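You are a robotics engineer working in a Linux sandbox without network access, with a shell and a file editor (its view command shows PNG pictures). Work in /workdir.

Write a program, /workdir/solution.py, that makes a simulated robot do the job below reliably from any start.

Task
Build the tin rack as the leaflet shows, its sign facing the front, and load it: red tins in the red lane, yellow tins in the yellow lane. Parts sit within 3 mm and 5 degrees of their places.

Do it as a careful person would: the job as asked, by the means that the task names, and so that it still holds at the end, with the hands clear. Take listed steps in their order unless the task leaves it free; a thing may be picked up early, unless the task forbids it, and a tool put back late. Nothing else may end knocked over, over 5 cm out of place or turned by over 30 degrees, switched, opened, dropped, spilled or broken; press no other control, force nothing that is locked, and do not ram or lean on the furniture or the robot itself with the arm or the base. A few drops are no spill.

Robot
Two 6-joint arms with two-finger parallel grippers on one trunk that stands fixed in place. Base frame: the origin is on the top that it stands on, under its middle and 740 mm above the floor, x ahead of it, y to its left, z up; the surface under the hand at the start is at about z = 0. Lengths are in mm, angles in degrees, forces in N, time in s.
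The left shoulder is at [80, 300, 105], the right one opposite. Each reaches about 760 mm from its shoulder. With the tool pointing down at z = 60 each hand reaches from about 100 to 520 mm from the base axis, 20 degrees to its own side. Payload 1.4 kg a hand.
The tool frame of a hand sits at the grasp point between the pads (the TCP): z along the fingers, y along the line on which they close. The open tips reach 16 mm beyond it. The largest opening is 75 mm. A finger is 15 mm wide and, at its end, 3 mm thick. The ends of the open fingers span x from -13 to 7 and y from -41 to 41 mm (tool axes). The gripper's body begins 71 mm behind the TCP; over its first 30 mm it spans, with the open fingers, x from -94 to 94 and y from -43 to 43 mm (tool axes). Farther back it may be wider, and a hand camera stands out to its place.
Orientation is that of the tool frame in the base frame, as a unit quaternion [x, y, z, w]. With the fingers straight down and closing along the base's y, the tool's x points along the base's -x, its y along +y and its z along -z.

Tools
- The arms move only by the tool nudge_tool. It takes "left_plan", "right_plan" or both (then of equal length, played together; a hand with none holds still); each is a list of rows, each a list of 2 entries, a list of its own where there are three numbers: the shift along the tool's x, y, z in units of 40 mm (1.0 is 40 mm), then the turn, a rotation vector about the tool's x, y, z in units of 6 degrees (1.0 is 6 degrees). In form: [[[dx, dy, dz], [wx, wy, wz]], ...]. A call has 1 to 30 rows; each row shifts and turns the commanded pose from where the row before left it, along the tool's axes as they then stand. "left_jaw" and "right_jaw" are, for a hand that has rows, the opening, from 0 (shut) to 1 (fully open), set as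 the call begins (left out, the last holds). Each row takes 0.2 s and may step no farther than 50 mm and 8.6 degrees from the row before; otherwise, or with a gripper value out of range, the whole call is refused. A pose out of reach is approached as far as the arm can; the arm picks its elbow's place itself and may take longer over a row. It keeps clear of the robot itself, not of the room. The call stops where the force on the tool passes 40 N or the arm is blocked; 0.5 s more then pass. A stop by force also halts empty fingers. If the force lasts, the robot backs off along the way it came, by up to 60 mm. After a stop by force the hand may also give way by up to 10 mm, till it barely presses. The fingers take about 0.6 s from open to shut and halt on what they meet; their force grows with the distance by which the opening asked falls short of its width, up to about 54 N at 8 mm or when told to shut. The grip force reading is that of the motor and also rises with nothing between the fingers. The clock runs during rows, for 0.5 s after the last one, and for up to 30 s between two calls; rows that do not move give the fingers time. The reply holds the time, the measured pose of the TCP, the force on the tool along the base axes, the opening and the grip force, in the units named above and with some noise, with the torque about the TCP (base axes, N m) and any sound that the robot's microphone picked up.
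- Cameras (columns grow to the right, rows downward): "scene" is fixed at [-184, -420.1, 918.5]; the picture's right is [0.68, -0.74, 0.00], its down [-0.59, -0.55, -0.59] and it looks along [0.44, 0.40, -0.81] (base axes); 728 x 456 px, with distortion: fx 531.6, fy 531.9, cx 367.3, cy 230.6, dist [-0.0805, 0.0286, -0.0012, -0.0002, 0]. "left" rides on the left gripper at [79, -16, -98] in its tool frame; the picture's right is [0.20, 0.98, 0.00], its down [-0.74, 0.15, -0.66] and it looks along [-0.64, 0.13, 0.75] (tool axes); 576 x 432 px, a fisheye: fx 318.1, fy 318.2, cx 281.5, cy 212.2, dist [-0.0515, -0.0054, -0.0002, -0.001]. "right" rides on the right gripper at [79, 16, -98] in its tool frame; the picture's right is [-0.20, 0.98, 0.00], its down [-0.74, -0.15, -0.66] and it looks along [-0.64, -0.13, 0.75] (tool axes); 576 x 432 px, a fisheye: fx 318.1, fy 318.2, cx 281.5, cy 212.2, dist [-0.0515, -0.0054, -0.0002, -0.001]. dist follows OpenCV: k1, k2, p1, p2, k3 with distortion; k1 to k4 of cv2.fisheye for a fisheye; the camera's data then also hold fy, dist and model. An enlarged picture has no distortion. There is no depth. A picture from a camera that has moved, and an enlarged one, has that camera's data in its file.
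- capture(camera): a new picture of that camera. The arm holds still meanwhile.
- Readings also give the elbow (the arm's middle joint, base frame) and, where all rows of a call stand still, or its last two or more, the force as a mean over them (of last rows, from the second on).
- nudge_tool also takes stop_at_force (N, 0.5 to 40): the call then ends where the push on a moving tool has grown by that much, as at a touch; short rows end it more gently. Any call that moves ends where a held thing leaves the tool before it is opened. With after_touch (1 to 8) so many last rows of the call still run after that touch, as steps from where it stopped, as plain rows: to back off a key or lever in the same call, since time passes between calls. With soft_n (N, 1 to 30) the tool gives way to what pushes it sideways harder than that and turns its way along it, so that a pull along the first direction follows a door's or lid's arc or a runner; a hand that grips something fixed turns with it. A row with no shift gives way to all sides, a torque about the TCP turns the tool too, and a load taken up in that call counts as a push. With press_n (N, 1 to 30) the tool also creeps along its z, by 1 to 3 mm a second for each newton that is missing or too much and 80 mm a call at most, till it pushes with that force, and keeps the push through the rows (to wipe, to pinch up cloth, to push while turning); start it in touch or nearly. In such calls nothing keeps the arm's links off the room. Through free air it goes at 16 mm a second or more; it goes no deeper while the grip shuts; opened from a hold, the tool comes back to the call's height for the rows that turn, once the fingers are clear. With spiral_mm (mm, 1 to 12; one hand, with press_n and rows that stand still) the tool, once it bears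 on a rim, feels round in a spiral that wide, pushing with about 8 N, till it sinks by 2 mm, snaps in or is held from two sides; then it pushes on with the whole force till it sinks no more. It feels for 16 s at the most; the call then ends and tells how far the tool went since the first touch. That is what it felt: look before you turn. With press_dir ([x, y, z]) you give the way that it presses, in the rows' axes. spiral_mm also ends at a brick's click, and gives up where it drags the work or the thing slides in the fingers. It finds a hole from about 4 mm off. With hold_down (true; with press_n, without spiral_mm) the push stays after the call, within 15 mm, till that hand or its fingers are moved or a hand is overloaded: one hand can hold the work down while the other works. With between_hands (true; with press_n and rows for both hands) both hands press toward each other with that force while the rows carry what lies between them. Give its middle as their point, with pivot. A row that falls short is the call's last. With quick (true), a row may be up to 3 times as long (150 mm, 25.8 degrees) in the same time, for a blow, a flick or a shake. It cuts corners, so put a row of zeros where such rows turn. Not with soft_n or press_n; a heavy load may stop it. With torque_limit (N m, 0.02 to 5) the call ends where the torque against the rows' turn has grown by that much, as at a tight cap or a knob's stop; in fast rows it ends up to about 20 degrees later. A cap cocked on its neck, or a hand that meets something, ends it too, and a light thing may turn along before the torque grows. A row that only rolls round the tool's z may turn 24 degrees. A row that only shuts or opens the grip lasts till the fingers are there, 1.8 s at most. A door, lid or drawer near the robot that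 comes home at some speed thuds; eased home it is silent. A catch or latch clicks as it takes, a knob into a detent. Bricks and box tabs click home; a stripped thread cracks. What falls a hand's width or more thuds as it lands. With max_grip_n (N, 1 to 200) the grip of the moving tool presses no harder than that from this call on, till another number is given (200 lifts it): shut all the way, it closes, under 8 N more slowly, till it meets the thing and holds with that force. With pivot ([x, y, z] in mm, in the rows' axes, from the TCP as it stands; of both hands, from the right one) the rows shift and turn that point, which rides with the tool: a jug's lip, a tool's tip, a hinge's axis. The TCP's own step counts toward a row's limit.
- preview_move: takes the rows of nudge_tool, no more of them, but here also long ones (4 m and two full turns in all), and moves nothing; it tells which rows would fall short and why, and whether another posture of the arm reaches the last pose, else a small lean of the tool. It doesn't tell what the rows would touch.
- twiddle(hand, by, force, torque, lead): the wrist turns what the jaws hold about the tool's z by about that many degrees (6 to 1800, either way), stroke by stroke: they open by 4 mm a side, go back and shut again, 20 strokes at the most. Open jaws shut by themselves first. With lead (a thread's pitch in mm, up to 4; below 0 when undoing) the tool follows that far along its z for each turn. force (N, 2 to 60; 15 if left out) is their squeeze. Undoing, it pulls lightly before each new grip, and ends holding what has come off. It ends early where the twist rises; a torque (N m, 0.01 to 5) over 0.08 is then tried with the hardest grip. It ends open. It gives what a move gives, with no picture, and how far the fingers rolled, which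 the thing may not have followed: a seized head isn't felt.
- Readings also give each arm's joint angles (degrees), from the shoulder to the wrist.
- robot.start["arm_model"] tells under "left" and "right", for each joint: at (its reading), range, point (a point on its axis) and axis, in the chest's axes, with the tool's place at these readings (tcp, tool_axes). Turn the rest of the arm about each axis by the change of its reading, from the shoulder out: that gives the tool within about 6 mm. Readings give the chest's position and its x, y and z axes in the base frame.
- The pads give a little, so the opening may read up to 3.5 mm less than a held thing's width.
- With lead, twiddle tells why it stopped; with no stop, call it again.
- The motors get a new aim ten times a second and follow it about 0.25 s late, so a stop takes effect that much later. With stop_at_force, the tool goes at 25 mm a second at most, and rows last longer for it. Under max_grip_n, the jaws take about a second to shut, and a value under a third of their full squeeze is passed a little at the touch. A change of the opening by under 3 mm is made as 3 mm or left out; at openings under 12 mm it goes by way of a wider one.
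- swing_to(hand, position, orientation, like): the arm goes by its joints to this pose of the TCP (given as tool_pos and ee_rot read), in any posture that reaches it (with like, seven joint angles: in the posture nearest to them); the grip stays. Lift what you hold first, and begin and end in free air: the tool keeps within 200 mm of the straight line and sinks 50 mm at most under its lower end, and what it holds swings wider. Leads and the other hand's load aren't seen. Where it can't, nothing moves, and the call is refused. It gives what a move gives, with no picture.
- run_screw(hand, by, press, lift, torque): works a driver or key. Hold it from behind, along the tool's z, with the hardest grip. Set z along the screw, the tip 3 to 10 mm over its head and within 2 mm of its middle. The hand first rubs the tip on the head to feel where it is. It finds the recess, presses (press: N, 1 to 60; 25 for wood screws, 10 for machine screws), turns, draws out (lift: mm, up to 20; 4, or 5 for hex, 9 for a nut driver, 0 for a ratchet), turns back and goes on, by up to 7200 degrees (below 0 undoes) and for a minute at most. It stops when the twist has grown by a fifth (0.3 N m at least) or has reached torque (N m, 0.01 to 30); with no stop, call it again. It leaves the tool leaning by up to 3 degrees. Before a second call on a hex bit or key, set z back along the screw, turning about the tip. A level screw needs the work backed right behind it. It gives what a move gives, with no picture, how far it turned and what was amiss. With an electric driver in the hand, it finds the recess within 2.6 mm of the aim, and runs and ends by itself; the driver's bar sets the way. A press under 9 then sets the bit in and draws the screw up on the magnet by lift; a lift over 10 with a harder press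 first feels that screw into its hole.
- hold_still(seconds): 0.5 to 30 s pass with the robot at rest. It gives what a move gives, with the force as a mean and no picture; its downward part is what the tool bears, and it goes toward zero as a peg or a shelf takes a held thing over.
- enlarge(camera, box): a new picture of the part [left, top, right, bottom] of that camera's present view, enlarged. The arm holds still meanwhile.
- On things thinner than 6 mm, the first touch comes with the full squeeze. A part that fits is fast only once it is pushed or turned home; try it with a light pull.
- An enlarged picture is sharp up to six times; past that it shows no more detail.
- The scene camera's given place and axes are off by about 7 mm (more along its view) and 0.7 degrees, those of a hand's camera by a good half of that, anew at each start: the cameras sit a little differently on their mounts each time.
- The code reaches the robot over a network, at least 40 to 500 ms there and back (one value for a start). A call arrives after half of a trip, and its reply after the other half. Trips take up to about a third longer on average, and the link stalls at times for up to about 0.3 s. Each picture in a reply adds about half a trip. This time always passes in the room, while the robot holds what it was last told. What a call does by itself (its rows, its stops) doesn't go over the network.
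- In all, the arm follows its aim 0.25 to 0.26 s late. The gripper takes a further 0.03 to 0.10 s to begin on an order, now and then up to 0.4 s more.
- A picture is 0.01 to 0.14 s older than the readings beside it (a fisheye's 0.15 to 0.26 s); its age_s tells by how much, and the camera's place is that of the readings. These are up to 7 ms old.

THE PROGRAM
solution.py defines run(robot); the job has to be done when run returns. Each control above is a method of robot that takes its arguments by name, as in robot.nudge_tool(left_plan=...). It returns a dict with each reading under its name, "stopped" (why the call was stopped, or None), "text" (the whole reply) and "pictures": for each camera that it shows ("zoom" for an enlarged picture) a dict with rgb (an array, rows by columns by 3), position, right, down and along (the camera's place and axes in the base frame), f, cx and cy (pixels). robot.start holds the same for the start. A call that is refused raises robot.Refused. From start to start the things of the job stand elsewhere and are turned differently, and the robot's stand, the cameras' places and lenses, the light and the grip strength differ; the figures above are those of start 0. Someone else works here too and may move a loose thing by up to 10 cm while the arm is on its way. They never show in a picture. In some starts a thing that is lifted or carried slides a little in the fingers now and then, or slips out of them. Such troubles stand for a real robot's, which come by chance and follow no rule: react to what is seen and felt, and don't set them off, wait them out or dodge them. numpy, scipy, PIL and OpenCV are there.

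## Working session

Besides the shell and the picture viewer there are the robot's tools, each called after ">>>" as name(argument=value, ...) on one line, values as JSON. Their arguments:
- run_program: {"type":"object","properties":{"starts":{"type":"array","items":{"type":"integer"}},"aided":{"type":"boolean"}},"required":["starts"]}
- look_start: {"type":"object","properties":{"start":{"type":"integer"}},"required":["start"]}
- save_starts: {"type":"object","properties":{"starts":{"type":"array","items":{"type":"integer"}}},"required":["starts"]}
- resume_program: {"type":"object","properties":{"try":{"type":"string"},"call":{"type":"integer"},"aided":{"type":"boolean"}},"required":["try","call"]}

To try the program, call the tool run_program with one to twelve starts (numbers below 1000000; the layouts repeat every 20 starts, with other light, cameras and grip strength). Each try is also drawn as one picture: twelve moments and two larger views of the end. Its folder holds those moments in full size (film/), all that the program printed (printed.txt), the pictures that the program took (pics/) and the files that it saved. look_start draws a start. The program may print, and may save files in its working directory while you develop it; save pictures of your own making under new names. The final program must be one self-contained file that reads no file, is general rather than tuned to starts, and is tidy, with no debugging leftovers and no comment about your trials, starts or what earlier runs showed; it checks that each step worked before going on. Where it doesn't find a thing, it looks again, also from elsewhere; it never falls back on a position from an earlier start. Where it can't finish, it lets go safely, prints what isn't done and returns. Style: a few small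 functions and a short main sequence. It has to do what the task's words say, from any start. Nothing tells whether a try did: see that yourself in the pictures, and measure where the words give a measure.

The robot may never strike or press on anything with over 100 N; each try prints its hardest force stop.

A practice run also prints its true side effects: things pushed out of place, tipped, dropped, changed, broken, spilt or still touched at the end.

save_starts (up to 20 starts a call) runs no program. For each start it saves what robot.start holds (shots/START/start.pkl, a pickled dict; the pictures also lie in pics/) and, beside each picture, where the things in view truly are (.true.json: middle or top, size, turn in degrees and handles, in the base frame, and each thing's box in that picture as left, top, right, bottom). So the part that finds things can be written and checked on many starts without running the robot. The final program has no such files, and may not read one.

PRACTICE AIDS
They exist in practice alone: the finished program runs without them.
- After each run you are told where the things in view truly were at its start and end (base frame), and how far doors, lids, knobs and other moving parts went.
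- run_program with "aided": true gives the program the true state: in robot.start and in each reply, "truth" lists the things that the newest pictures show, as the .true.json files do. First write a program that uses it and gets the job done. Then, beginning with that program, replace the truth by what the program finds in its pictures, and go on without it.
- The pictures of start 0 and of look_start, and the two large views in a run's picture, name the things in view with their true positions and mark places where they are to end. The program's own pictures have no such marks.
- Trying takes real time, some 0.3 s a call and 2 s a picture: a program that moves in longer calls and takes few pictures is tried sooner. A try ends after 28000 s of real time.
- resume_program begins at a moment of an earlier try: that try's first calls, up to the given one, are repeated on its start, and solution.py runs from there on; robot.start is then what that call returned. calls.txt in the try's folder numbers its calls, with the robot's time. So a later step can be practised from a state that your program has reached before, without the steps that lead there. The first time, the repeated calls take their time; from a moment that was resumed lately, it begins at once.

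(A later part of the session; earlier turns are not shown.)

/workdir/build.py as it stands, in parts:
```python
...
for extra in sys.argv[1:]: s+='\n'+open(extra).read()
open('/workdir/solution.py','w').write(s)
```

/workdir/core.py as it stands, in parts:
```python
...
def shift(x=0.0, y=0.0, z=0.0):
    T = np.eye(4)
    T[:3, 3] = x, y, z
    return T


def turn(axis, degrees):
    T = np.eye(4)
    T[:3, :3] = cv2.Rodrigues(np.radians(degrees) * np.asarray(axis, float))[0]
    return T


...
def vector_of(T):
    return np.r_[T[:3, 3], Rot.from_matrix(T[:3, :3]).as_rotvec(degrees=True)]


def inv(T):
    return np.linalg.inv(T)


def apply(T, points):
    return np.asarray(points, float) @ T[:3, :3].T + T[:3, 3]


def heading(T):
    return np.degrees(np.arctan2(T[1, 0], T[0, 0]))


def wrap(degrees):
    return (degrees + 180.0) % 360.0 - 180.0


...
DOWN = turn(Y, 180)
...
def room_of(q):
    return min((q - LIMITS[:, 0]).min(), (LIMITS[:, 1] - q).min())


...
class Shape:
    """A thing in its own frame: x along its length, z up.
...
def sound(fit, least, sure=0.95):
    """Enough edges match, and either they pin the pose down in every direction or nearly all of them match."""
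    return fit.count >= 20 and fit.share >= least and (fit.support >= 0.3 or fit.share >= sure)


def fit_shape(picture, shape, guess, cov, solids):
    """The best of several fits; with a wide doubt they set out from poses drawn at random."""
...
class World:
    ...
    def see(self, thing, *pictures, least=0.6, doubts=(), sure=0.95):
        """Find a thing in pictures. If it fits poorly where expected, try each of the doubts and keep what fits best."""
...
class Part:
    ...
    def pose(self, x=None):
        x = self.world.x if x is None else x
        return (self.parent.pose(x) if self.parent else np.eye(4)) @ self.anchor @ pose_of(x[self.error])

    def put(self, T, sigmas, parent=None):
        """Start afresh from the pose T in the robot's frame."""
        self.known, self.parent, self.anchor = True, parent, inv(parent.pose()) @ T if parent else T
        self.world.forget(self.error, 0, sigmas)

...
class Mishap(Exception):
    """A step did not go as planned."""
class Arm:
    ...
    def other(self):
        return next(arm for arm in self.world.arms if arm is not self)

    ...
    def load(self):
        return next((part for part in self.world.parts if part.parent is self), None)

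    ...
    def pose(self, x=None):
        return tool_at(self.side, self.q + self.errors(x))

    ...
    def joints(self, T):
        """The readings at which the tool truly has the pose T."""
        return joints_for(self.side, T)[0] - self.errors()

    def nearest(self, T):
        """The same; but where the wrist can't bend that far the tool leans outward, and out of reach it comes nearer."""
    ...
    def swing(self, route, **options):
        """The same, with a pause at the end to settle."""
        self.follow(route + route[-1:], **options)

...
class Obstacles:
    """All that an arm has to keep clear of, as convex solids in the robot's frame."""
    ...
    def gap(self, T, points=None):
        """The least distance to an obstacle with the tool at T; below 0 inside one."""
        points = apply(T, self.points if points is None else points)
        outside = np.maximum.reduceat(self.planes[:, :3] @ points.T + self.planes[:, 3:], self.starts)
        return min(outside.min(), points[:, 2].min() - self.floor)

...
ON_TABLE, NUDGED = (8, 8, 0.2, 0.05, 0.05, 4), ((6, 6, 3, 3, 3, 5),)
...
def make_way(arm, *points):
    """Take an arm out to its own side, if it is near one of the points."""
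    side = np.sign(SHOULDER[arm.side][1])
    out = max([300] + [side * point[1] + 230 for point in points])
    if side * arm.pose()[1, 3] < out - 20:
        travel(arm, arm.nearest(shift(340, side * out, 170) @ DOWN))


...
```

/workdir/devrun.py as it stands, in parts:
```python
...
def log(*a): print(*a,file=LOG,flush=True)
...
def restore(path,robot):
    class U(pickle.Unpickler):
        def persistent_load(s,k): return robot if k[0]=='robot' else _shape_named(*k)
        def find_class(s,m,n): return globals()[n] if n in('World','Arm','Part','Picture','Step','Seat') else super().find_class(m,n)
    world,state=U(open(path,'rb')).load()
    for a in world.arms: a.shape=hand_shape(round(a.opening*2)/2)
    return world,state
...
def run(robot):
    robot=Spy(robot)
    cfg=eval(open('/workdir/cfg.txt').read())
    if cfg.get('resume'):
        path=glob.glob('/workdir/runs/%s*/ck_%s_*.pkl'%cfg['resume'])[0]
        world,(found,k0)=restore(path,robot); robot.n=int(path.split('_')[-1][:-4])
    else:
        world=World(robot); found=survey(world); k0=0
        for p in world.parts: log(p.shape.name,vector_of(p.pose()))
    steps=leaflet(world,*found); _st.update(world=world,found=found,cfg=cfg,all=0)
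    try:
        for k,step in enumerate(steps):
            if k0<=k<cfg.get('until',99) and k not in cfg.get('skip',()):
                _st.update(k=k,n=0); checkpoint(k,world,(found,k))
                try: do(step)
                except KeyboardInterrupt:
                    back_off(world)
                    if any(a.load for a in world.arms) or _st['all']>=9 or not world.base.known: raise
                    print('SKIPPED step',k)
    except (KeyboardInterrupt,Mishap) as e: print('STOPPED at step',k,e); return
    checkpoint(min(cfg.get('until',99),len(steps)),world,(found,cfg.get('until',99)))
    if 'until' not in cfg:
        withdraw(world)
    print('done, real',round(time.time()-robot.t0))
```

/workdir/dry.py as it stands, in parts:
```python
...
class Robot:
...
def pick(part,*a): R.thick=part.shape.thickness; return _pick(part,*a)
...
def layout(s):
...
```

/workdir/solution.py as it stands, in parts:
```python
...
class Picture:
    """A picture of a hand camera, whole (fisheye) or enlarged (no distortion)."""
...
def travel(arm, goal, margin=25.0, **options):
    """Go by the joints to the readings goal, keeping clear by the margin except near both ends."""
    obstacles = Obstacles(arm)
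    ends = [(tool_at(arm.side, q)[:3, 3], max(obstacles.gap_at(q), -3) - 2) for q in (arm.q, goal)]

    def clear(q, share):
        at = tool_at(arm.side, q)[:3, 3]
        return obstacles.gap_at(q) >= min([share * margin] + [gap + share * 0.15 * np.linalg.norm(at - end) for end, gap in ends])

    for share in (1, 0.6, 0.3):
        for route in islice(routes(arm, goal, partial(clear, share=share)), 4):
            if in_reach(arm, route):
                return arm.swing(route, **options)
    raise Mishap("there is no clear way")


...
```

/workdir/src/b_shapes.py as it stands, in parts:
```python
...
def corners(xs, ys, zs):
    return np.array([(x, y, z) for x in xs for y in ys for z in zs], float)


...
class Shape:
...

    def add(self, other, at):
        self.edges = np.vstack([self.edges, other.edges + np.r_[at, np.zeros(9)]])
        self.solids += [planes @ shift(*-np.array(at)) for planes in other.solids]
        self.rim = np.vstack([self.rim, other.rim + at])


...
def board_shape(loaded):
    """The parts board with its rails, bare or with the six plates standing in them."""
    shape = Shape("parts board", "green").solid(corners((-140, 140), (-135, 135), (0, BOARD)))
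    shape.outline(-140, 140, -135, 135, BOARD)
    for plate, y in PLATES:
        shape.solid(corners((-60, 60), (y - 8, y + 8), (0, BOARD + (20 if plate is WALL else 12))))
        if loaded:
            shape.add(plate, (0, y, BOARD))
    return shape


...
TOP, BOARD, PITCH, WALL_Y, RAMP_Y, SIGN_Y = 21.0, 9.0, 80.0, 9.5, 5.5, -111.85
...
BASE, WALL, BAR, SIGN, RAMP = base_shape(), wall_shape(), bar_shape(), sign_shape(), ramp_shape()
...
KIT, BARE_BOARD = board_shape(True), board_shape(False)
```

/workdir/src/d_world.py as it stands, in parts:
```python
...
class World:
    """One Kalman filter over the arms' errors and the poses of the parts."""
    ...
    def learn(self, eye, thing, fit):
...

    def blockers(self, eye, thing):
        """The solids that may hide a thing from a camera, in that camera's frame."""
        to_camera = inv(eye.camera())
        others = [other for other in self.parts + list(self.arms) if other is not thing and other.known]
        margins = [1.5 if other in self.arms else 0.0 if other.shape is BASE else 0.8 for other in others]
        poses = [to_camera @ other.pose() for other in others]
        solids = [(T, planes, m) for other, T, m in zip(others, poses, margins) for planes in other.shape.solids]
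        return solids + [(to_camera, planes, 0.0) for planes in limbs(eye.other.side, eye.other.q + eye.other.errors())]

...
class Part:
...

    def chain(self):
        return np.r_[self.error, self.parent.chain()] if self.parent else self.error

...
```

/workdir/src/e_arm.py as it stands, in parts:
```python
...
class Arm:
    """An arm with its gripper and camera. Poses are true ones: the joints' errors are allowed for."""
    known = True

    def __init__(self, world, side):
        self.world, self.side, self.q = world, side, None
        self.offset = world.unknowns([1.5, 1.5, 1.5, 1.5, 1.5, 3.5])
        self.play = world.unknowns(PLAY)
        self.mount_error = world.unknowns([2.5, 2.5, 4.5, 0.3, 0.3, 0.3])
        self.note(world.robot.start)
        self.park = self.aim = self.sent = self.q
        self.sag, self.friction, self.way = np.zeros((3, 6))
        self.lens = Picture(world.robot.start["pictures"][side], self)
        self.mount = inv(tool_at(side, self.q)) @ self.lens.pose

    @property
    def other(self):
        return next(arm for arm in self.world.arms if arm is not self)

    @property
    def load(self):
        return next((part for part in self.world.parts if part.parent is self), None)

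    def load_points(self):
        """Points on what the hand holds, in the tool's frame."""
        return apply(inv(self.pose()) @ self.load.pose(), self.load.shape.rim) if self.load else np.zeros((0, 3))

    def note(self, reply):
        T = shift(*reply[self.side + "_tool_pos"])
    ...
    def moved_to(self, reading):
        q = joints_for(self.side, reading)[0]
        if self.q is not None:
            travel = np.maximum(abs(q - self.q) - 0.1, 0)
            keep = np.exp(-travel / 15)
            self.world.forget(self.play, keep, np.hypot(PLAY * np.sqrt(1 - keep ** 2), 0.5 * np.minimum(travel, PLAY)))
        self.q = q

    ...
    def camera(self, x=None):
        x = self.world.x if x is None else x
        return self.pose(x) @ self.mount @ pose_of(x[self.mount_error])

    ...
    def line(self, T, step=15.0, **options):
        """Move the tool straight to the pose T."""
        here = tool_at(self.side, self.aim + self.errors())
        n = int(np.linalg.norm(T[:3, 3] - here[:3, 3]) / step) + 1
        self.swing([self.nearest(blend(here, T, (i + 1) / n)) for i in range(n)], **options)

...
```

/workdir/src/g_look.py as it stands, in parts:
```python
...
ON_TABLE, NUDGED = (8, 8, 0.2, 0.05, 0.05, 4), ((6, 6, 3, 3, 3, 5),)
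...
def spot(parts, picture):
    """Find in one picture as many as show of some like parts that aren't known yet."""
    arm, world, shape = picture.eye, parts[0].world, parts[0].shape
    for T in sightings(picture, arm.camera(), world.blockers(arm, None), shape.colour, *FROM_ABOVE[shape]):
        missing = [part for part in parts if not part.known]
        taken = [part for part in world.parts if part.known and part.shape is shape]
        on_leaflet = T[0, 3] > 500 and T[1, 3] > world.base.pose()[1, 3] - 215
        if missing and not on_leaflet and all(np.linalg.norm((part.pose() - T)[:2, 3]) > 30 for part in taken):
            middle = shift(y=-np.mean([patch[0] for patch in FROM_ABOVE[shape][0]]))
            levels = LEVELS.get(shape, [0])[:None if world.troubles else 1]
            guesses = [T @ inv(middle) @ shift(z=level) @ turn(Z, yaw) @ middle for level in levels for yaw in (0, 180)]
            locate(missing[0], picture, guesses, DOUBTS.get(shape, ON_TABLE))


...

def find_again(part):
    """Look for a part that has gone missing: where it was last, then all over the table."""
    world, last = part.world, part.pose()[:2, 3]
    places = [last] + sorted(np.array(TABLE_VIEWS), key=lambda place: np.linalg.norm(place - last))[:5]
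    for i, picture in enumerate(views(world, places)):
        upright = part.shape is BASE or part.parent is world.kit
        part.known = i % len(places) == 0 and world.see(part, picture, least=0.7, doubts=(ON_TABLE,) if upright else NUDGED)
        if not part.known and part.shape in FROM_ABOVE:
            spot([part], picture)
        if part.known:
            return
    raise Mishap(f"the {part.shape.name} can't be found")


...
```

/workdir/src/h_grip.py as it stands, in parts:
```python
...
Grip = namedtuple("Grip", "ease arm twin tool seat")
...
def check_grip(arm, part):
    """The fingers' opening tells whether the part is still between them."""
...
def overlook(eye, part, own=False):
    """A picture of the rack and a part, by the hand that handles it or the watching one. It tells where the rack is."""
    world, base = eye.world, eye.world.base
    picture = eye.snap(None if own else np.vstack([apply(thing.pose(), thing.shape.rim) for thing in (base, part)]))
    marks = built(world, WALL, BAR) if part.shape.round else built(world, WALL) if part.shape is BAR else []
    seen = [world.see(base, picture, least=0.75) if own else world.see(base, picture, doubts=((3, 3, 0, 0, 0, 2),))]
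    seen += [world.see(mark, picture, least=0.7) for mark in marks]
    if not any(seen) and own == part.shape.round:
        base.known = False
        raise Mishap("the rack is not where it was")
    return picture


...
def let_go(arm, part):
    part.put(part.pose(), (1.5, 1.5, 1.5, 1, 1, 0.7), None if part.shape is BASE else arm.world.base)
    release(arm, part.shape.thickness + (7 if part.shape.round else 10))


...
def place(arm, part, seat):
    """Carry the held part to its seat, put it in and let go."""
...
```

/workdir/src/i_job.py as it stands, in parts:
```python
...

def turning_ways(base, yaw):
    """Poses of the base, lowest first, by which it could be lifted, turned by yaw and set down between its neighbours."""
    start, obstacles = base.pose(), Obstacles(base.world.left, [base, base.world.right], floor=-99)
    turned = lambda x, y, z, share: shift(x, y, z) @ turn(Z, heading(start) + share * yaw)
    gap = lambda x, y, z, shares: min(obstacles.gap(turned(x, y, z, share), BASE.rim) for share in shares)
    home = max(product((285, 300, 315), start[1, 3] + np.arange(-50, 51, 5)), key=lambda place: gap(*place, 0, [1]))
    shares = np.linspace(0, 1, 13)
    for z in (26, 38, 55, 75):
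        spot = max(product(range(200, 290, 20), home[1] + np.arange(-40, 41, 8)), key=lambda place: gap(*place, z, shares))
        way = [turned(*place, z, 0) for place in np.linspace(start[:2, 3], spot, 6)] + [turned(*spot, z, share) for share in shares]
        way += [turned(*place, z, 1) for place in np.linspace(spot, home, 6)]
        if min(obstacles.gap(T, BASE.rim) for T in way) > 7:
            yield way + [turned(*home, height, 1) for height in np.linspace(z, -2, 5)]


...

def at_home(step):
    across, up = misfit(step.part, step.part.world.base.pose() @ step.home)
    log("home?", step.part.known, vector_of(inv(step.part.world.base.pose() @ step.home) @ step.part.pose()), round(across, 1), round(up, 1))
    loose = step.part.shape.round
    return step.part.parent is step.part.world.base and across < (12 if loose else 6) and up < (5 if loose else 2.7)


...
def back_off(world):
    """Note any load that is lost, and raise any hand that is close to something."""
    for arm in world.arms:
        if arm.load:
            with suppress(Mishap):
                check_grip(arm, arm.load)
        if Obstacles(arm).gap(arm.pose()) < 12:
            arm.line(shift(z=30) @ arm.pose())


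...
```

```bash
cd /workdir; python3 - <<'P'
def sub(f,a,b,n=1):
    p='/workdir/'+f; s=open(p).read()
    assert s.count(a)==n,(f,a,s.count(a))
    open(p,'w').write(s.replace(a,b))
s=open('src/i_job.py').read()
i=s.index('def turning_ways'); j=s.index('def at_home')
s=s[:i]+'''def turning_way(base, yaw, z, arm, tool):
    """The room to spare, and the poses by which the base is carried at a height, turned by yaw and set down."""
    start, obstacles = base.pose(), Obstacles(arm, [base, arm.other], floor=-99)
    here, homes = start[:2, 3], corners(range(285, 335, 15), start[1, 3] + np.arange(-100, 101, 5), [0])[:, :2]
    at = lambda place, height, share: shift(*place, height) @ turn(Z, heading(start) + share * yaw)

    def room(way):
        reach = min(room_of(arm.joints(T @ tool)) for T in way) - 4
        return min(2 * reach, min(obstacles.gap(T, BASE.rim) for T in way) - 7, 25) if reach > 0 else reach - 99

    def way_over(spot):
        way = [at(place, z, 0) for place in np.linspace(here, spot, 6)] + [at(spot, z, share) for share in np.linspace(0, 1, 13)]
        return way + [at(place, z, 1) for place in np.linspace(spot, home, 6)]

    home = max(homes, key=lambda place: room([at(place, 0, 1)]) - abs(place[0] - 300) / 8 - abs(place[1] - 50) / 50)
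    spot = max(product(range(200, 310, 20), home[1] + np.arange(-70, 71, 10)), key=lambda place: room(way_over(place)[::3]))
    way = way_over(spot) + [at(home, height, 1) for height in np.linspace(z, -2, 5)]
    return room(way), way, arm, tool


def turn_base(base):
    """Take the bare base by its middle rib and turn it, by a quarter or so at most, till its front is nearer the robot."""
    wanted, options = wrap(-90 - heading(base.pose())), []
    tools = [shift(z=TOP + 10) @ turn(Z, side) @ DOWN for side in (90, -90)]
    for yaw in (wanted, 0.87 * wanted) if abs(wanted) < 110 else (wanted / 2, wanted / 2 - 180 * np.sign(wanted)):
        for z in (26, 38, 55, 75):
            if not options or max(options, key=first)[0] < 8:
                options += [turning_way(base, yaw, z, arm, tool) for arm, tool in product(base.world.arms, tools)]
    room, way, arm, tool = max(options, key=first)
    log("turn", round(room, 1), round(heading(way[-1])), way[8][:3, 3], way[-1][:3, 3], arm.side)
    if room < -3:
        raise Mishap("there is no room to turn the base")
    make_way(arm.other, base.pose()[:3, 3], way[8][:3, 3])
    pick(base, Grip(1, arm, np.eye(4), tool, None), way[0][2, 3] + 10)
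    path = [arm.nearest(T @ inv(base.pose()) @ arm.pose()) for T in way[:1] * 5 + way]
    for i in range(0, len(path), 5):
        arm.swing(path[i:i + 5], touching=i + 5 >= len(path))
        log("base", vector_of(base.pose()), arm.sag)
    check_grip(arm, base)
    let_go(arm, base)
    base.put(way[-1] @ shift(z=2), ON_TABLE)
    base.known = False


'''+s[j:]
open('src/i_job.py','w').write(s)
sub('src/h_grip.py','world.see(mark, picture, least=0.7)','world.see(mark, picture, least=0.7, sure=0.85)')
sub('src/b_shapes.py','''    def add(self, other, at):
        self.edges = np.vstack([self.edges, other.edges + np.r_[at, np.zeros(9)]])
        self.solids += [planes @ shift(*-np.array(at)) for planes in other.solids]
        self.rim = np.vstack([self.rim, other.rim + at])
''','''    def add(self, other, T):
        turned = (other.edges.reshape(-1, 4, 3) @ T[:3, :3].T).reshape(-1, 12)
        self.edges = np.vstack([self.edges, turned + np.r_[T[:3, 3], np.zeros(9)]])
        self.solids += [planes @ inv(T) for planes in other.solids]
        self.rim = np.vstack([self.rim, apply(T, other.rim)])
''')
sub('src/b_shapes.py','shape.add(plate, (0, y, BOARD))','shape.add(plate, shift(0, y, BOARD))')
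P
cat > t23.py <<'P'
# turn planner under displaced bases
from dry import *
import dry
core.log=lambda *a: print('     ',*a) if a[0]=='turn' else None
class Stop(Exception): pass
def bring(step): raise Stop
core.bring=bring; core.locate=lambda *a: True
rng=np.random.default_rng(int(sys.argv[2]))
for s in map(int,sys.argv[1].split(',')):
  for k in range(int(sys.argv[3])):
    dry.TRUTH=T=layout(s); dry.R=R=Robot(pickle.load(open(f'/workdir/shots/{s}/start.pkl','rb'))); t0=time.process_time()
    B=T[BASE][0]
    while k:
        d=rng.uniform(-100,100,2)
        N=shift(*d)@B; pts=apply(N,BASE.rim)
        inside=lambda P,M,a,b: ((abs(apply(inv(M),P))[:,:2]<(a,b)).all(1)).any()
        others=np.vstack([apply(U,sh.rim) for sh,Us in T.items() if sh is not BASE for U in Us])
        if np.linalg.norm(d)<100 and pts[:,0].max()<495 and not inside(others,N,108,130) and not inside(pts,T[KIT][0],143,138): T[BASE]=[N]; break
    print(s,'base',vector_of(T[BASE][0])[[0,1,5]].round())
    try: core.run(R)
    except Stop: print('   ok cpu',round(time.process_time()-t0))
    except KeyboardInterrupt: print('   FAIL')
P
python3 build.py devrun.py; export OMP_NUM_THREADS=1; (python3 t23.py 11,15 0 5 > /tmp/a.txt 2>&1 & python3 t23.py 7,11 1 5 > /tmp/b.txt 2>&1; wait; cat /tmp/a.txt /tmp/b.txt | tr '\n' ' ' | sed 's/  */ /g; s/ \([0-9]* base\)/\n\1/g')
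```

```text
11 base [366. 44. 91.] turn 9.9 0 [220. 19. 55.] [330. 29. -2.] left turn 3.7 -78 [220. -46. 75.] [315. -6. -2.] left ok cpu 9
11 base [326. 29. 91.] turn 13.6 0 [280. 18.54 55. ] [330. 28.54 -2. ] left turn 3.3 -78 [220. -46.46 75. ] [315. -6.46 -2. ] left ok cpu 9
11 base [371. 6. 91.] turn -1.5 -180 [200. 11.05 38. ] [330. 31.05 -2. ] right turn 4.6 -90 [300. 16.05 55. ] [330. 56.05 -2. ] left ok cpu 10
11 base [333. -26. 91.] turn 0.4 0 [200. 59.06 55. ] [330. 29.06 -2. ] left turn 3.7 -78 [220. -45.94 75. ] [315. -5.94 -2. ] left ok cpu 10
11 base [347. -16. 91.] turn -0.9 -180 [220. 8.7 38. ] [330. 28.7 -2. ] right turn 5.0 -90 [220. 23.7 55. ] [330. 53.7 -2. ] left ok cpu 10
15 base [295. 28. 5.] turn 7.5 -78 [220. 43. 75.] [285. 13. -2.] left ok cpu 7
15 base [347. 27. 5.] turn 0.3 -78 [200. 62.48 55. ] [285. 12.48 -2. ] left ok cpu 6
15 base [248. 36. 5.] turn 6.5 -78 [220. 40.79 75. ] [285. 10.79 -2. ] left ok cpu 7
15 base [347. 31. 5.] turn 0.3 -78 [200. 60.55 55. ] [285. 10.55 -2. ] left ok cpu 6
15 base [312. 39. 5.] turn 6.1 -78 [220. 33.82 75. ] [285. 13.82 -2. ] left ok cpu 6
7 base [339. 28. 104.] turn 4.2 7 [200. 88. 75.] [285. 28. -2.] left turn 6.8 -77 [220. 43. 75.] [285. 13. -2.] left ok cpu 10
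7 base [301. 13. 104.] turn 6.6 -173 [220. 37.67 75. ] [285. 27.67 -2. ] left turn 13.0 -90 [220. 57.67 75. ] [300. 47.67 -2. ] left ok cpu 9
7 base [300. 19. 104.] turn 6.6 -173 [220. 38.7 75. ] [300. 28.7 -2. ] left turn 11.0 -90 [220. 58.7 75. ] [300. 48.7 -2. ] left ok cpu 9
7 base [266. 9. 104.] turn 12.9 -173 [220. 58.62 75. ] [285. 28.62 -2. ] left turn 13.2 -90 [220. 58.62 75. ] [300. 48.62 -2. ] left ok cpu 8
7 base [247. 34. 104.] turn 6.6 -173 [220. 38.72 75. ] [300. 28.72 -2. ] left turn 11.0 -90 [220. 58.72 75. ] [300. 48.72 -2. ] left ok cpu 9
11 base [366. 44. 91.] turn 9.9 0 [220. 19. 55.] [330. 29. -2.] left turn 3.7 -78 [220. -46. 75.] [315. -6. -2.] left ok cpu 9
11 base [358. -44. 91.] turn -2.0 -180 [200. 41.47 38. ] [330. 31.47 -2. ] right turn 4.5 -90 [220. 26.47 55. ] [330. 56.47 -2. ] left ok cpu 10
11 base [341. 7. 91.] turn 8.6 0 [220. 22.35 55. ] [330. 12.35 -2. ] left turn 2.2 -78 [220. 7.35 55. ] [315. -2.65 -2. ] left ok cpu 9
11 base [287. 71. 91.] turn 13.7 0 [260. 20.63 55. ] [330. 30.63 -2. ] left turn 0.5 -78 [220. 5.63 55. ] [315. -4.37 -2. ] left ok cpu 8
11 base [341. 28. 91.] turn 7.9 0 [220. 28.18 55. ] [330. 28.18 -2. ] left turn 0.3 -78 [200. 58.18 55. ] [315. -1.82 -2. ] left ok cpu 9 
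```

```bash
cd /workdir; python3 - <<'P'
def sub(f,a,b,n=1):
    p='/workdir/'+f; s=open(p).read()
    assert s.count(a)==n,(f,a,s.count(a))
    open(p,'w').write(s.replace(a,b))
sub('src/i_job.py','''    for yaw in (wanted, 0.87 * wanted) if abs(wanted) < 110 else (wanted / 2, wanted / 2 - 180 * np.sign(wanted)):
        for z in (26, 38, 55, 75):
            if not options or max(options, key=first)[0] < 8:
                options += [turning_way(base, yaw, z, arm, tool) for arm, tool in product(base.world.arms, tools)]
''','''    for yaw in (wanted, 0.87 * wanted) if abs(wanted) < 110 else (wanted / 2, wanted / 2 - 180 * np.sign(wanted)):
        if not options or max(options, key=first)[0] < 1:
            options += [turning_way(base, yaw, z, arm, tool) for z, arm, tool in product((26, 38, 55, 75), base.world.arms, tools)]
''')
sub('src/i_job.py','    return room(way), way, arm, tool','    return room(way) - (z - 26) / 15, way, arm, tool')
sub('src/i_job.py','if room < -3:','if room < -6:')
sub('src/d_world.py','''if other is not thing and other.known]''','''if other is not thing and other.placed]''')
sub('src/d_world.py','''    def chain(self):
        return np.r_[self.error, self.parent''','''    @property
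    def placed(self):
        return self.known and (not self.parent or self.parent.placed)

    def chain(self):
        return np.r_[self.error, self.parent''')
sub('src/e_arm.py','    known = True\n','    placed = True\n')
sub('src/g_look.py','''def find_again(part):''','''def find_carrier(part, picture):
    """Find the base or the parts board, with all that stands in it, within a hand's width of where it was."""
    world, eye, whole = part.world, picture.eye, Shape(part.shape.name)
    for piece in [part] + [other for other in world.parts if other.parent is part and other.known]:
        whole.add(piece.shape, inv(part.pose()) @ piece.pose())
    cov, solids = np.diag(np.square((14, 14, 2, 0.4, 0.4, 4))), world.blockers(eye, part)
    guesses = [inv(eye.camera()) @ part.pose() @ shift(x, y) for x, y in product(range(-100, 101, 40), repeat=2) if np.hypot(x, y) < 120]
    fit = max((fit_shape(picture, whole, guess, cov, solids) for guess in guesses), key=merit)
    if sound(fit, 0.6):
        T = eye.camera() @ fit.pose
        part.put(shift(*T[:2, 3]) @ turn(Z, heading(T)), ON_TABLE)
        part.known = world.see(part, picture, least=0.5)


def find_again(part):''')
P
grep -n "o177\|o180" runs/031_start44/log.txt | cut -c1-80; grep -n "parts board" runs/031_start4[46]/log.txt | cut -c1-100; ls runs/031_start44/ck_8m*
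cat > t24.py <<'P'
from devlib import *
import devrun_stub
P
sed -n '/^def find_again/,/^def survey/p' src/g_look.py
```

```text
648:  o177 l base       0.99/0.93/147 d [ 0.58 -2.58  2.74  0.23 -0.19 -0.09] s 
674:  o180 l base       0.96/0.88/174 d [ 1.13 -0.93  2.38  0.27 -0.21 -0.14] s 
runs/031_start44/log.txt:23:  o006 l parts board 0.93/0.83/933 d [ 4.58 -0.21  0.93  0.44  0.04 -1.4
runs/031_start44/log.txt:24:  o006 l parts board 0.56/0.27/981 d [-2.16  0.57 -0.61 -0.28 -0.18 -1.5
runs/031_start44/log.txt:26:  o007 l parts board 0.95/0.78/960 d [ 0.1   0.61 -0.46  0.42  0.07 -0.1
runs/031_start44/log.txt:94:parts board [304.66 304.64   0.05   0.04   0.01   3.36]
runs/031_start46/log.txt:23:  o006 l parts board 0.91/0.69/970 d [ 1.34  0.57 -1.15  0.73  0.67 -0.2
runs/031_start46/log.txt:24:  o006 l parts board 0.49/0.26/938 d [-0.89 -0.12 -2.18 -0.2  -0.48 -0.2
runs/031_start46/log.txt:26:  o007 l parts board 0.96/0.82/900 d [0.91 1.02 0.39 0.44 0.06 0.08] s [
runs/031_start46/log.txt:65:parts board [318.09 355.5    0.01   0.05   0.02  -1.27]
runs/031_start44/ck_8m1_336.pkl
runs/031_start44/ck_8m2_350.pkl
def find_again(part):
    """Look for a part that has gone missing: where it was last, then all over the table."""
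    world, last = part.world, part.pose()[:2, 3]
    places = [last] + sorted(np.array(TABLE_VIEWS), key=lambda place: np.linalg.norm(place - last))[:5]
    for i, picture in enumerate(views(world, places)):
        upright = part.shape is BASE or part.parent is world.kit
        part.known = i % len(places) == 0 and world.see(part, picture, least=0.7, doubts=(ON_TABLE,) if upright else NUDGED)
        if not part.known and part.shape in FROM_ABOVE:
            spot([part], picture)
        if part.known:
            return
    raise Mishap(f"the {part.shape.name} can't be found")


def survey(world):
```

```bash
cd /workdir; python3 - <<'P'
def sub(f,a,b,n=1):
    p='/workdir/'+f; s=open(p).read()
    assert s.count(a)==n,(f,a,s.count(a))
    open(p,'w').write(s.replace(a,b))
sub('src/g_look.py','''        upright = part.shape is BASE or part.parent is world.kit
        part.known = i % len(places) == 0 and world.see(part, picture, least=0.7, doubts=(ON_TABLE,) if upright else NUDGED)
''','''        if i % len(places) == 0:
            if part.parent is world.kit:
                find_carrier(world.kit, picture)
            upright = part is world.base or part.parent is world.kit
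            part.known = world.see(part, picture, least=0.7, doubts=(ON_TABLE,) if upright else NUDGED)
            if not part.known and part is world.base:
                part.known = find_carrier(part, picture)
''')
sub('src/g_look.py','''    cov, solids = np.diag(np.square((14, 14, 2, 0.4, 0.4, 4))), world.blockers(eye, part)
''','''    cov, solids = np.diag(np.square((14, 14, 2, 0.4, 0.4, 4))), world.blockers(eye, *pieces)
''')
sub('src/g_look.py','''    for piece in [part] + [other for other in world.parts if other.parent is part and other.known]:
''','''    pieces = [part] + [other for other in world.parts if other.parent is part]
    for piece in pieces:
''')
sub('src/g_look.py','''        part.known = world.see(part, picture, least=0.5)
''','''        world.learn(eye, part, fit)
    return sound(fit, 0.6)
''')
sub('src/d_world.py','''    @property
    def placed(self):
        return self.known and (not self.parent or self.parent.placed)

''','')
sub('src/d_world.py','def blockers(self, eye, thing):\n        """The solids that may hide a thing from','def blockers(self, eye, *things):\n        """The solids that may hide some things from')
sub('src/d_world.py','if other is not thing and other.placed]','if other not in things and other.known]')
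sub('src/e_arm.py','    placed = True\n','    known = True\n')
sub('src/g_look.py','world.blockers(arm, None)','world.blockers(arm)')
sub('src/i_job.py','''        if Obstacles(arm).gap(arm.pose()) < 12:
            arm.line(shift(z=30) @ arm.pose())
''','''        obstacles = Obstacles(arm)
        rise = 0 if world.base.known else 115 - apply(arm.pose(), obstacles.points)[:, 2].min()
        if rise > 0 or obstacles.gap(arm.pose()) < 12:
            arm.line(shift(z=max(rise, 30)) @ arm.pose())
''')
P
python3 build.py devrun.py
cat > t24.py <<'P'
# offline test of find_carrier
import os,sys; os.makedirs('/tmp/w',exist_ok=True); os.chdir('/tmp/w')
exec(open('/workdir/solution.py').read())
World.measure=_measure
def world_at(run,tag): 
    class R: pass
    return restore(glob.glob(f'/workdir/runs/{run}/ck_{tag}_*.pkl')[0],R())[0]
rng=np.random.default_rng(0)
for run,tag,n,side,which in (('031_start44','8m1',177,'left','base'),('031_start44','0',6,'left','kit'),('031_start46','0',7,'left','kit')):
  for k in range(4):
    w=world_at(run,tag); eye=getattr(w,side); m=pickle.load(open(f'/workdir/runs/{run}/m{n:03d}_0.pkl','rb'))
    pic=Picture(m['pic'],eye); eye.moved_to(pic.pose@inv(eye.mount)); eye.other.q=eye.other.park
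    part=getattr(w,which); T=part.pose(); a=rng.uniform(0,6.3); d=rng.uniform(40,100)
    part.put(shift(d*np.cos(a),d*np.sin(a))@T@turn(Z,rng.uniform(-10,10)),np.ones(6)*0.1)
    t0=time.process_time(); ok=find_carrier(part,pic); print(which,round(d),ok,vector_of(inv(T)@part.pose()),round(time.process_time()-t0))
P
python3 t24.py
```

```text
base 56 True [-0.35  2.67 -0.01  0.13  0.05 -0.09] 41
base 89 True [-0.34  2.65 -0.01  0.13  0.05 -0.09] 40
base 84 True [-0.35  2.67 -0.01  0.13  0.05 -0.09] 39
base 89 True [-0.35  2.66 -0.01  0.13  0.05 -0.09] 41
kit 42 True [-0.15  0.2  -0.03 -0.03 -0.   -0.  ] 35
kit 92 True [-0.14  0.21 -0.03 -0.03 -0.   -0.  ] 31
kit 65 True [-0.16  0.22 -0.03 -0.03 -0.   -0.  ] 33
kit 80 True [-0.15  0.21 -0.03 -0.03 -0.   -0.  ] 33
kit 63 True [ 0.25 -0.29  0.03 -0.03  0.    0.08] 33
kit 81 True [ 0.25 -0.29  0.03 -0.03  0.    0.09] 33
kit 63 True [ 0.25 -0.29  0.03 -0.03  0.    0.09] 31
kit 72 True [ 0.26 -0.29  0.03 -0.03  0.    0.09] 31
```

```bash
cd /workdir; python3 - <<'P'
def sub(f,a,b,n=1):
    p='/workdir/'+f; s=open(p).read()
    assert s.count(a)==n,(f,a,s.count(a))
    open(p,'w').write(s.replace(a,b))
sub('src/g_look.py','''    guesses = [inv(eye.camera()) @ part.pose() @ shift(x, y) for x, y in product(range(-100, 101, 40), repeat=2) if np.hypot(x, y) < 120]
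    fit = max((fit_shape(picture, whole, guess, cov, solids) for guess in guesses), key=merit)
''','''    fits = []
    for offset in sorted(product(range(-80, 81, 40), repeat=2), key=np.linalg.norm):
        if not any(sound(fit, 0.85) for fit in fits):
            fits.append(fit_shape(picture, whole, inv(eye.camera()) @ part.pose() @ shift(*offset), cov, solids))
    fit = max(fits, key=merit)
''')
P
python3 build.py devrun.py; python3 t24.py; export OMP_NUM_THREADS=1; (python3 dry.py 11,7 2>&1 | grep -v "ends view" & python3 dry.py 15 2>&1 | grep -v "ends view"; wait)
```

```text
base 56 True [-0.35  2.65 -0.02  0.13  0.05 -0.09] 2
base 89 True [-0.34  2.65 -0.01  0.13  0.05 -0.09] 14
base 84 True [-0.35  2.66 -0.01  0.13  0.05 -0.09] 8
base 89 True [-0.35  2.66 -0.01  0.13  0.05 -0.09] 14
kit 42 True [-0.15  0.21 -0.03 -0.03 -0.   -0.  ] 4
kit 92 True [-0.14  0.21 -0.03 -0.03 -0.    0.  ] 15
kit 65 True [-0.15  0.21 -0.03 -0.03 -0.    0.  ] 2
kit 80 True [-0.16  0.22 -0.03 -0.03 -0.   -0.  ] 6
kit 63 True [ 0.26 -0.29  0.03 -0.03  0.    0.09] 5
kit 81 True [ 0.25 -0.29  0.03 -0.03  0.    0.08] 2
kit 63 True [ 0.25 -0.29  0.03 -0.03  0.    0.08] 4
kit 72 True [ 0.25 -0.29  0.03 -0.03  0.    0.08] 4
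The rack is built and loaded.
15 ok sim 568 calls 246 pics 133 cpu 25
The rack is built and loaded.
11 ok sim 606 calls 261 pics 136 cpu 29
The rack is built and loaded.
7 ok sim 668 calls 285 pics 147 cpu 31
```

>>> run_program(starts=[71,48,49,50])

```text
start 71: the program ran to its end; ended at 727 s after 309 calls; force stops 0; side effects: none; picture: runs/032_start71/film.png
truly, at the start (base frame, mm): tin rack base middle [366.0, 44.0, 11.0], turned 91.0 degrees; lane wall middle [299.0, 431.0, 51.0], turned -91.0 degrees; lane wall middle [299.0, 385.0, 51.0], turned -91.0 degrees; lane wall middle [298.0, 339.0, 51.0], turned -91.0 degrees; cross bar middle [298.0, 293.0, 27.0], turned -1.0 degrees; cross bar middle [297.0, 247.0, 27.0], turned -1.0 degrees; lane ramp middle [157.0, -111.0, 16.0], turned -13.0 degrees; lane ramp middle [324.0, -382.0, 25.0], turned -83.0 degrees; tomato paste tin middle [254.0, -194.0, 36.0], turned -92.0 degrees; tomato paste tin middle [342.0, -198.0, 36.0], turned -92.0 degrees; tomato paste tin middle [430.0, -201.0, 36.0], turned -92.0 degrees; chilli paste tin middle [250.0, -294.0, 36.0], turned -92.0 degrees; chilli paste tin middle [338.0, -298.0, 36.0], turned -92.0 degrees; chilli paste tin middle [426.0, -301.0, 36.0], turned -92.0 degrees; rack sign middle [296.0, 201.0, 27.0], turned -1.0 degrees; tin board middle [337.0, -311.0, 9.0], turned -92.0 degrees
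truly, at the end (base frame, mm): tin rack base middle [292.0, -9.0, 25.0], turned -78.0 degrees; lane wall middle [299.0, 431.0, 51.0], turned -91.0 degrees; lane wall middle [299.0, 385.0, 51.0], turned -91.0 degrees; lane wall middle [298.0, 339.0, 51.0], turned -91.0 degrees; cross bar middle [298.0, 293.0, 27.0], turned -1.0 degrees; cross bar middle [297.0, 247.0, 27.0], turned -1.0 degrees; lane ramp middle [149.0, -114.0, 16.0], turned -11.0 degrees; lane ramp middle [324.0, -382.0, 25.0], turned -83.0 degrees; tomato paste tin middle [254.0, -194.0, 36.0], turned -92.0 degrees; tomato paste tin middle [342.0, -198.0, 36.0], turned -92.0 degrees; tomato paste tin middle [430.0, -201.0, 36.0], turned -92.0 degrees; chilli paste tin middle [250.0, -294.0, 36.0], turned -92.0 degrees; chilli paste tin middle [338.0, -298.0, 36.0], turned -92.0 degrees; chilli paste tin middle [426.0, -301.0, 36.0], turned -92.0 degrees; rack sign middle [296.0, 201.0, 27.0], turned -1.0 degrees; plywood parts board middle [298.0, 316.0, 15.0], turned -91.0 degrees
  step 0 call 82 stopped in row 6 (left hand): the held thing left the tool; the commanded pose is now the measured one
  step 0 call 161 the base can't be found
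  step 0 call 235 the base can't be found
  step 0 call 309 the base can't be found
STOPPED at step 0

start 48: the program ran to its end; ended at 828 s after 585 calls; force stops 0; side effects: none; picture: runs/032_start48/film.png
truly, at the start (base frame, mm): tin rack base middle [284.0, 118.0, 11.0], turned -84.0 degrees; lane wall middle [292.0, 523.0, 51.0], turned -88.0 degrees; lane wall middle [293.0, 477.0, 51.0], turned -88.0 degrees; lane wall middle [295.0, 431.0, 51.0], turned -88.0 degrees; cross bar middle [296.0, 385.0, 27.0], turned 2.0 degrees; cross bar middle [298.0, 339.0, 27.0], turned 2.0 degrees; lane ramp middle [551.0, -302.0, 16.0], turned 11.0 degrees; lane ramp middle [267.0, -355.0, 22.0], turned 47.0 degrees; tomato paste tin middle [188.0, -63.0, 36.0], turned -84.0 degrees; tomato paste tin middle [276.0, -60.0, 36.0], turned -85.0 degrees; tomato paste tin middle [364.0, -56.0, 36.0], turned -85.0 degrees; chilli paste tin middle [192.0, -163.0, 36.0], turned -84.0 degrees; chilli paste tin middle [280.0, -160.0, 36.0], turned -84.0 degrees; chilli paste tin middle [368.0, -156.0, 36.0], turned -85.0 degrees; rack sign middle [299.0, 293.0, 27.0], turned 2.0 degrees; plywood parts board middle [296.0, 408.0, 15.0], turned -88.0 degrees
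truly, at the end (base frame, mm): tin rack base middle [284.0, 118.0, 11.0], turned -84.0 degrees; lane wall middle [302.0, 39.0, 54.0], turned -84.0 degrees; lane wall middle [294.0, 118.0, 54.0], turned -84.0 degrees; lane wall middle [286.0, 198.0, 54.0], turned -84.0 degrees; cross bar middle [385.0, 127.0, 85.0], turned -84.0 degrees; cross bar middle [202.0, 109.0, 61.0], turned -84.0 degrees; lane ramp middle [295.0, 78.0, 31.0], turned -84.0 degrees; lane ramp middle [286.0, 159.0, 31.0], turned -84.0 degrees; tomato paste tin middle [332.0, 160.0, 70.0], turned 6.0 degrees; tomato paste tin middle [280.0, 157.0, 65.0], turned 6.0 degrees; tomato paste tin middle [227.0, 150.0, 59.0], turned 6.0 degrees; chilli paste tin middle [340.0, 83.0, 70.0], turned 6.0 degrees; chilli paste tin middle [288.0, 78.0, 65.0], turned 6.0 degrees; chilli paste tin middle [235.0, 73.0, 59.0], turned 6.0 degrees; rack sign middle [173.0, 107.0, 29.0], turned -84.0 degrees; plywood parts board middle [296.0, 408.0, 15.0], turned -88.0 degrees
done, real 1231

start 49: the program ran to its end; ended at 768 s after 557 calls; force stops 0; side effects: none; picture: runs/032_start49/film.png
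truly, at the start (base frame, mm): tin rack base middle [338.0, 67.0, 11.0], turned -95.0 degrees; lane wall middle [340.0, 483.0, 51.0], turned -91.0 degrees; lane wall middle [339.0, 437.0, 51.0], turned -91.0 degrees; lane wall middle [339.0, 391.0, 51.0], turned -91.0 degrees; cross bar middle [338.0, 345.0, 27.0], turned -1.0 degrees; cross bar middle [337.0, 299.0, 27.0], turned -1.0 degrees; lane ramp middle [356.0, -312.0, 25.0], turned 88.0 degrees; lane ramp middle [538.0, -351.0, 21.0], turned 84.0 degrees; tomato paste tin middle [241.0, -102.0, 36.0], turned -103.0 degrees; tomato paste tin middle [329.0, -102.0, 36.0], turned -103.0 degrees; tomato paste tin middle [417.0, -103.0, 36.0], turned -103.0 degrees; chilli paste tin middle [241.0, -202.0, 36.0], turned -103.0 degrees; chilli paste tin middle [329.0, -202.0, 36.0], turned -103.0 degrees; chilli paste tin middle [417.0, -203.0, 36.0], turned -104.0 degrees; rack sign middle [337.0, 253.0, 27.0], turned -1.0 degrees; plywood parts board middle [338.0, 368.0, 15.0], turned -91.0 degrees
truly, at the end (base frame, mm): tin rack base middle [338.0, 67.0, 11.0], turned -95.0 degrees; lane wall middle [340.0, -14.0, 54.0], turned -95.0 degrees; lane wall middle [347.0, 66.0, 54.0], turned -95.0 degrees; lane wall middle [354.0, 145.0, 54.0], turned -95.0 degrees; cross bar middle [439.0, 57.0, 85.0], turned -95.0 degrees; cross bar middle [255.0, 73.0, 61.0], turned -95.0 degrees; lane ramp middle [348.0, 106.0, 31.0], turned -95.0 degrees; lane ramp middle [341.0, 26.0, 31.0], turned -95.0 degrees; tomato paste tin middle [393.0, 100.0, 70.0], turned -5.0 degrees; tomato paste tin middle [341.0, 107.0, 65.0], turned -5.0 degrees; tomato paste tin middle [288.0, 111.0, 59.0], turned -5.0 degrees;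 chilli paste tin middle [386.0, 22.0, 70.0], turned -5.0 degrees; chilli paste tin middle [334.0, 28.0, 65.0], turned -5.0 degrees; chilli paste tin middle [281.0, 32.0, 59.0], turned -5.0 degrees; rack sign middle [226.0, 77.0, 29.0], turned -95.0 degrees; plywood parts board middle [338.0, 369.0, 15.0], turned -91.0 degrees
done, real 1123

start 50: the program crashed; ended at 51 s after 38 calls; force stops 0; side effects: none; picture: runs/032_start50/film.png
truly, at the start (base frame, mm): tin rack base middle [323.0, 0.0, 11.0], turned -83.0 degrees; lane wall middle [342.0, 420.0, 51.0], turned -89.0 degrees; lane wall middle [343.0, 374.0, 51.0], turned -89.0 degrees; lane wall middle [344.0, 328.0, 51.0], turned -89.0 degrees; cross bar middle [344.0, 282.0, 27.0], turned 1.0 degrees; cross bar middle [345.0, 236.0, 27.0], turned 1.0 degrees; lane ramp middle [314.0, -375.0, 25.0], turned -95.0 degrees; lane ramp middle [346.0, -490.0, 22.0], turned 172.0 degrees; tomato paste tin middle [241.0, -187.0, 36.0], turned -100.0 degrees; tomato paste tin middle [329.0, -194.0, 36.0], turned -100.0 degrees; tomato paste tin middle [416.0, -201.0, 36.0], turned -100.0 degrees; chilli paste tin middle [233.0, -287.0, 36.0], turned -100.0 degrees; chilli paste tin middle [321.0, -294.0, 36.0], turned -100.0 degrees; chilli paste tin middle [408.0, -301.0, 36.0], turned -101.0 degrees; rack sign middle [346.0, 190.0, 27.0], turned 1.0 degrees; plywood parts board middle [344.0, 305.0, 15.0], turned -89.0 degrees
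truly, at the end (base frame, mm): tin rack base middle [323.0, 0.0, 11.0], turned -83.0 degrees; lane wall middle [342.0, 420.0, 51.0], turned -89.0 degrees; lane wall middle [343.0, 374.0, 51.0], turned -89.0 degrees; lane wall middle [344.0, 328.0, 51.0], turned -89.0 degrees; cross bar middle [344.0, 282.0, 27.0], turned 1.0 degrees; cross bar middle [345.0, 236.0, 27.0], turned 1.0 degrees; lane ramp middle [314.0, -375.0, 25.0], turned -95.0 degrees; lane ramp middle [346.0, -490.0, 22.0], turned 172.0 degrees; tomato paste tin middle [241.0, -187.0, 36.0], turned -100.0 degrees; tomato paste tin middle [329.0, -194.0, 36.0], turned -100.0 degrees; tomato paste tin middle [416.0, -201.0, 36.0], turned -100.0 degrees; chilli paste tin middle [233.0, -287.0, 36.0], turned -100.0 degrees; chilli paste tin middle [321.0, -294.0, 36.0], turned -100.0 degrees; chilli paste tin middle [408.0, -301.0, 36.0], turned -101.0 degrees; rack sign middle [346.0, 190.0, 27.0], turned 1.0 degrees; tin board middle [320.0, -307.0, 9.0], turned -95.0 degrees
Traceback (most recent call last):
  File "solution.py", line 1645, in run
    world=World(robot); found=survey(world); k0=0
                              ~~~~~~^^^^^^^
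  File "solution.py", line 1065, in survey
    search(left, [[base]], [(320, 60), (330, -10), (330, 130)])
    ~~~~~~^^^^^^^^^^^^^^^^^^^^^^^^^^^^^^^^^^^^^^^^^^^^^^^^^^^^^
  File "solution.py", line 987, in search
    raise Mishap("not all the parts are found")
<run_path>.Mishap: not all the parts are found
```

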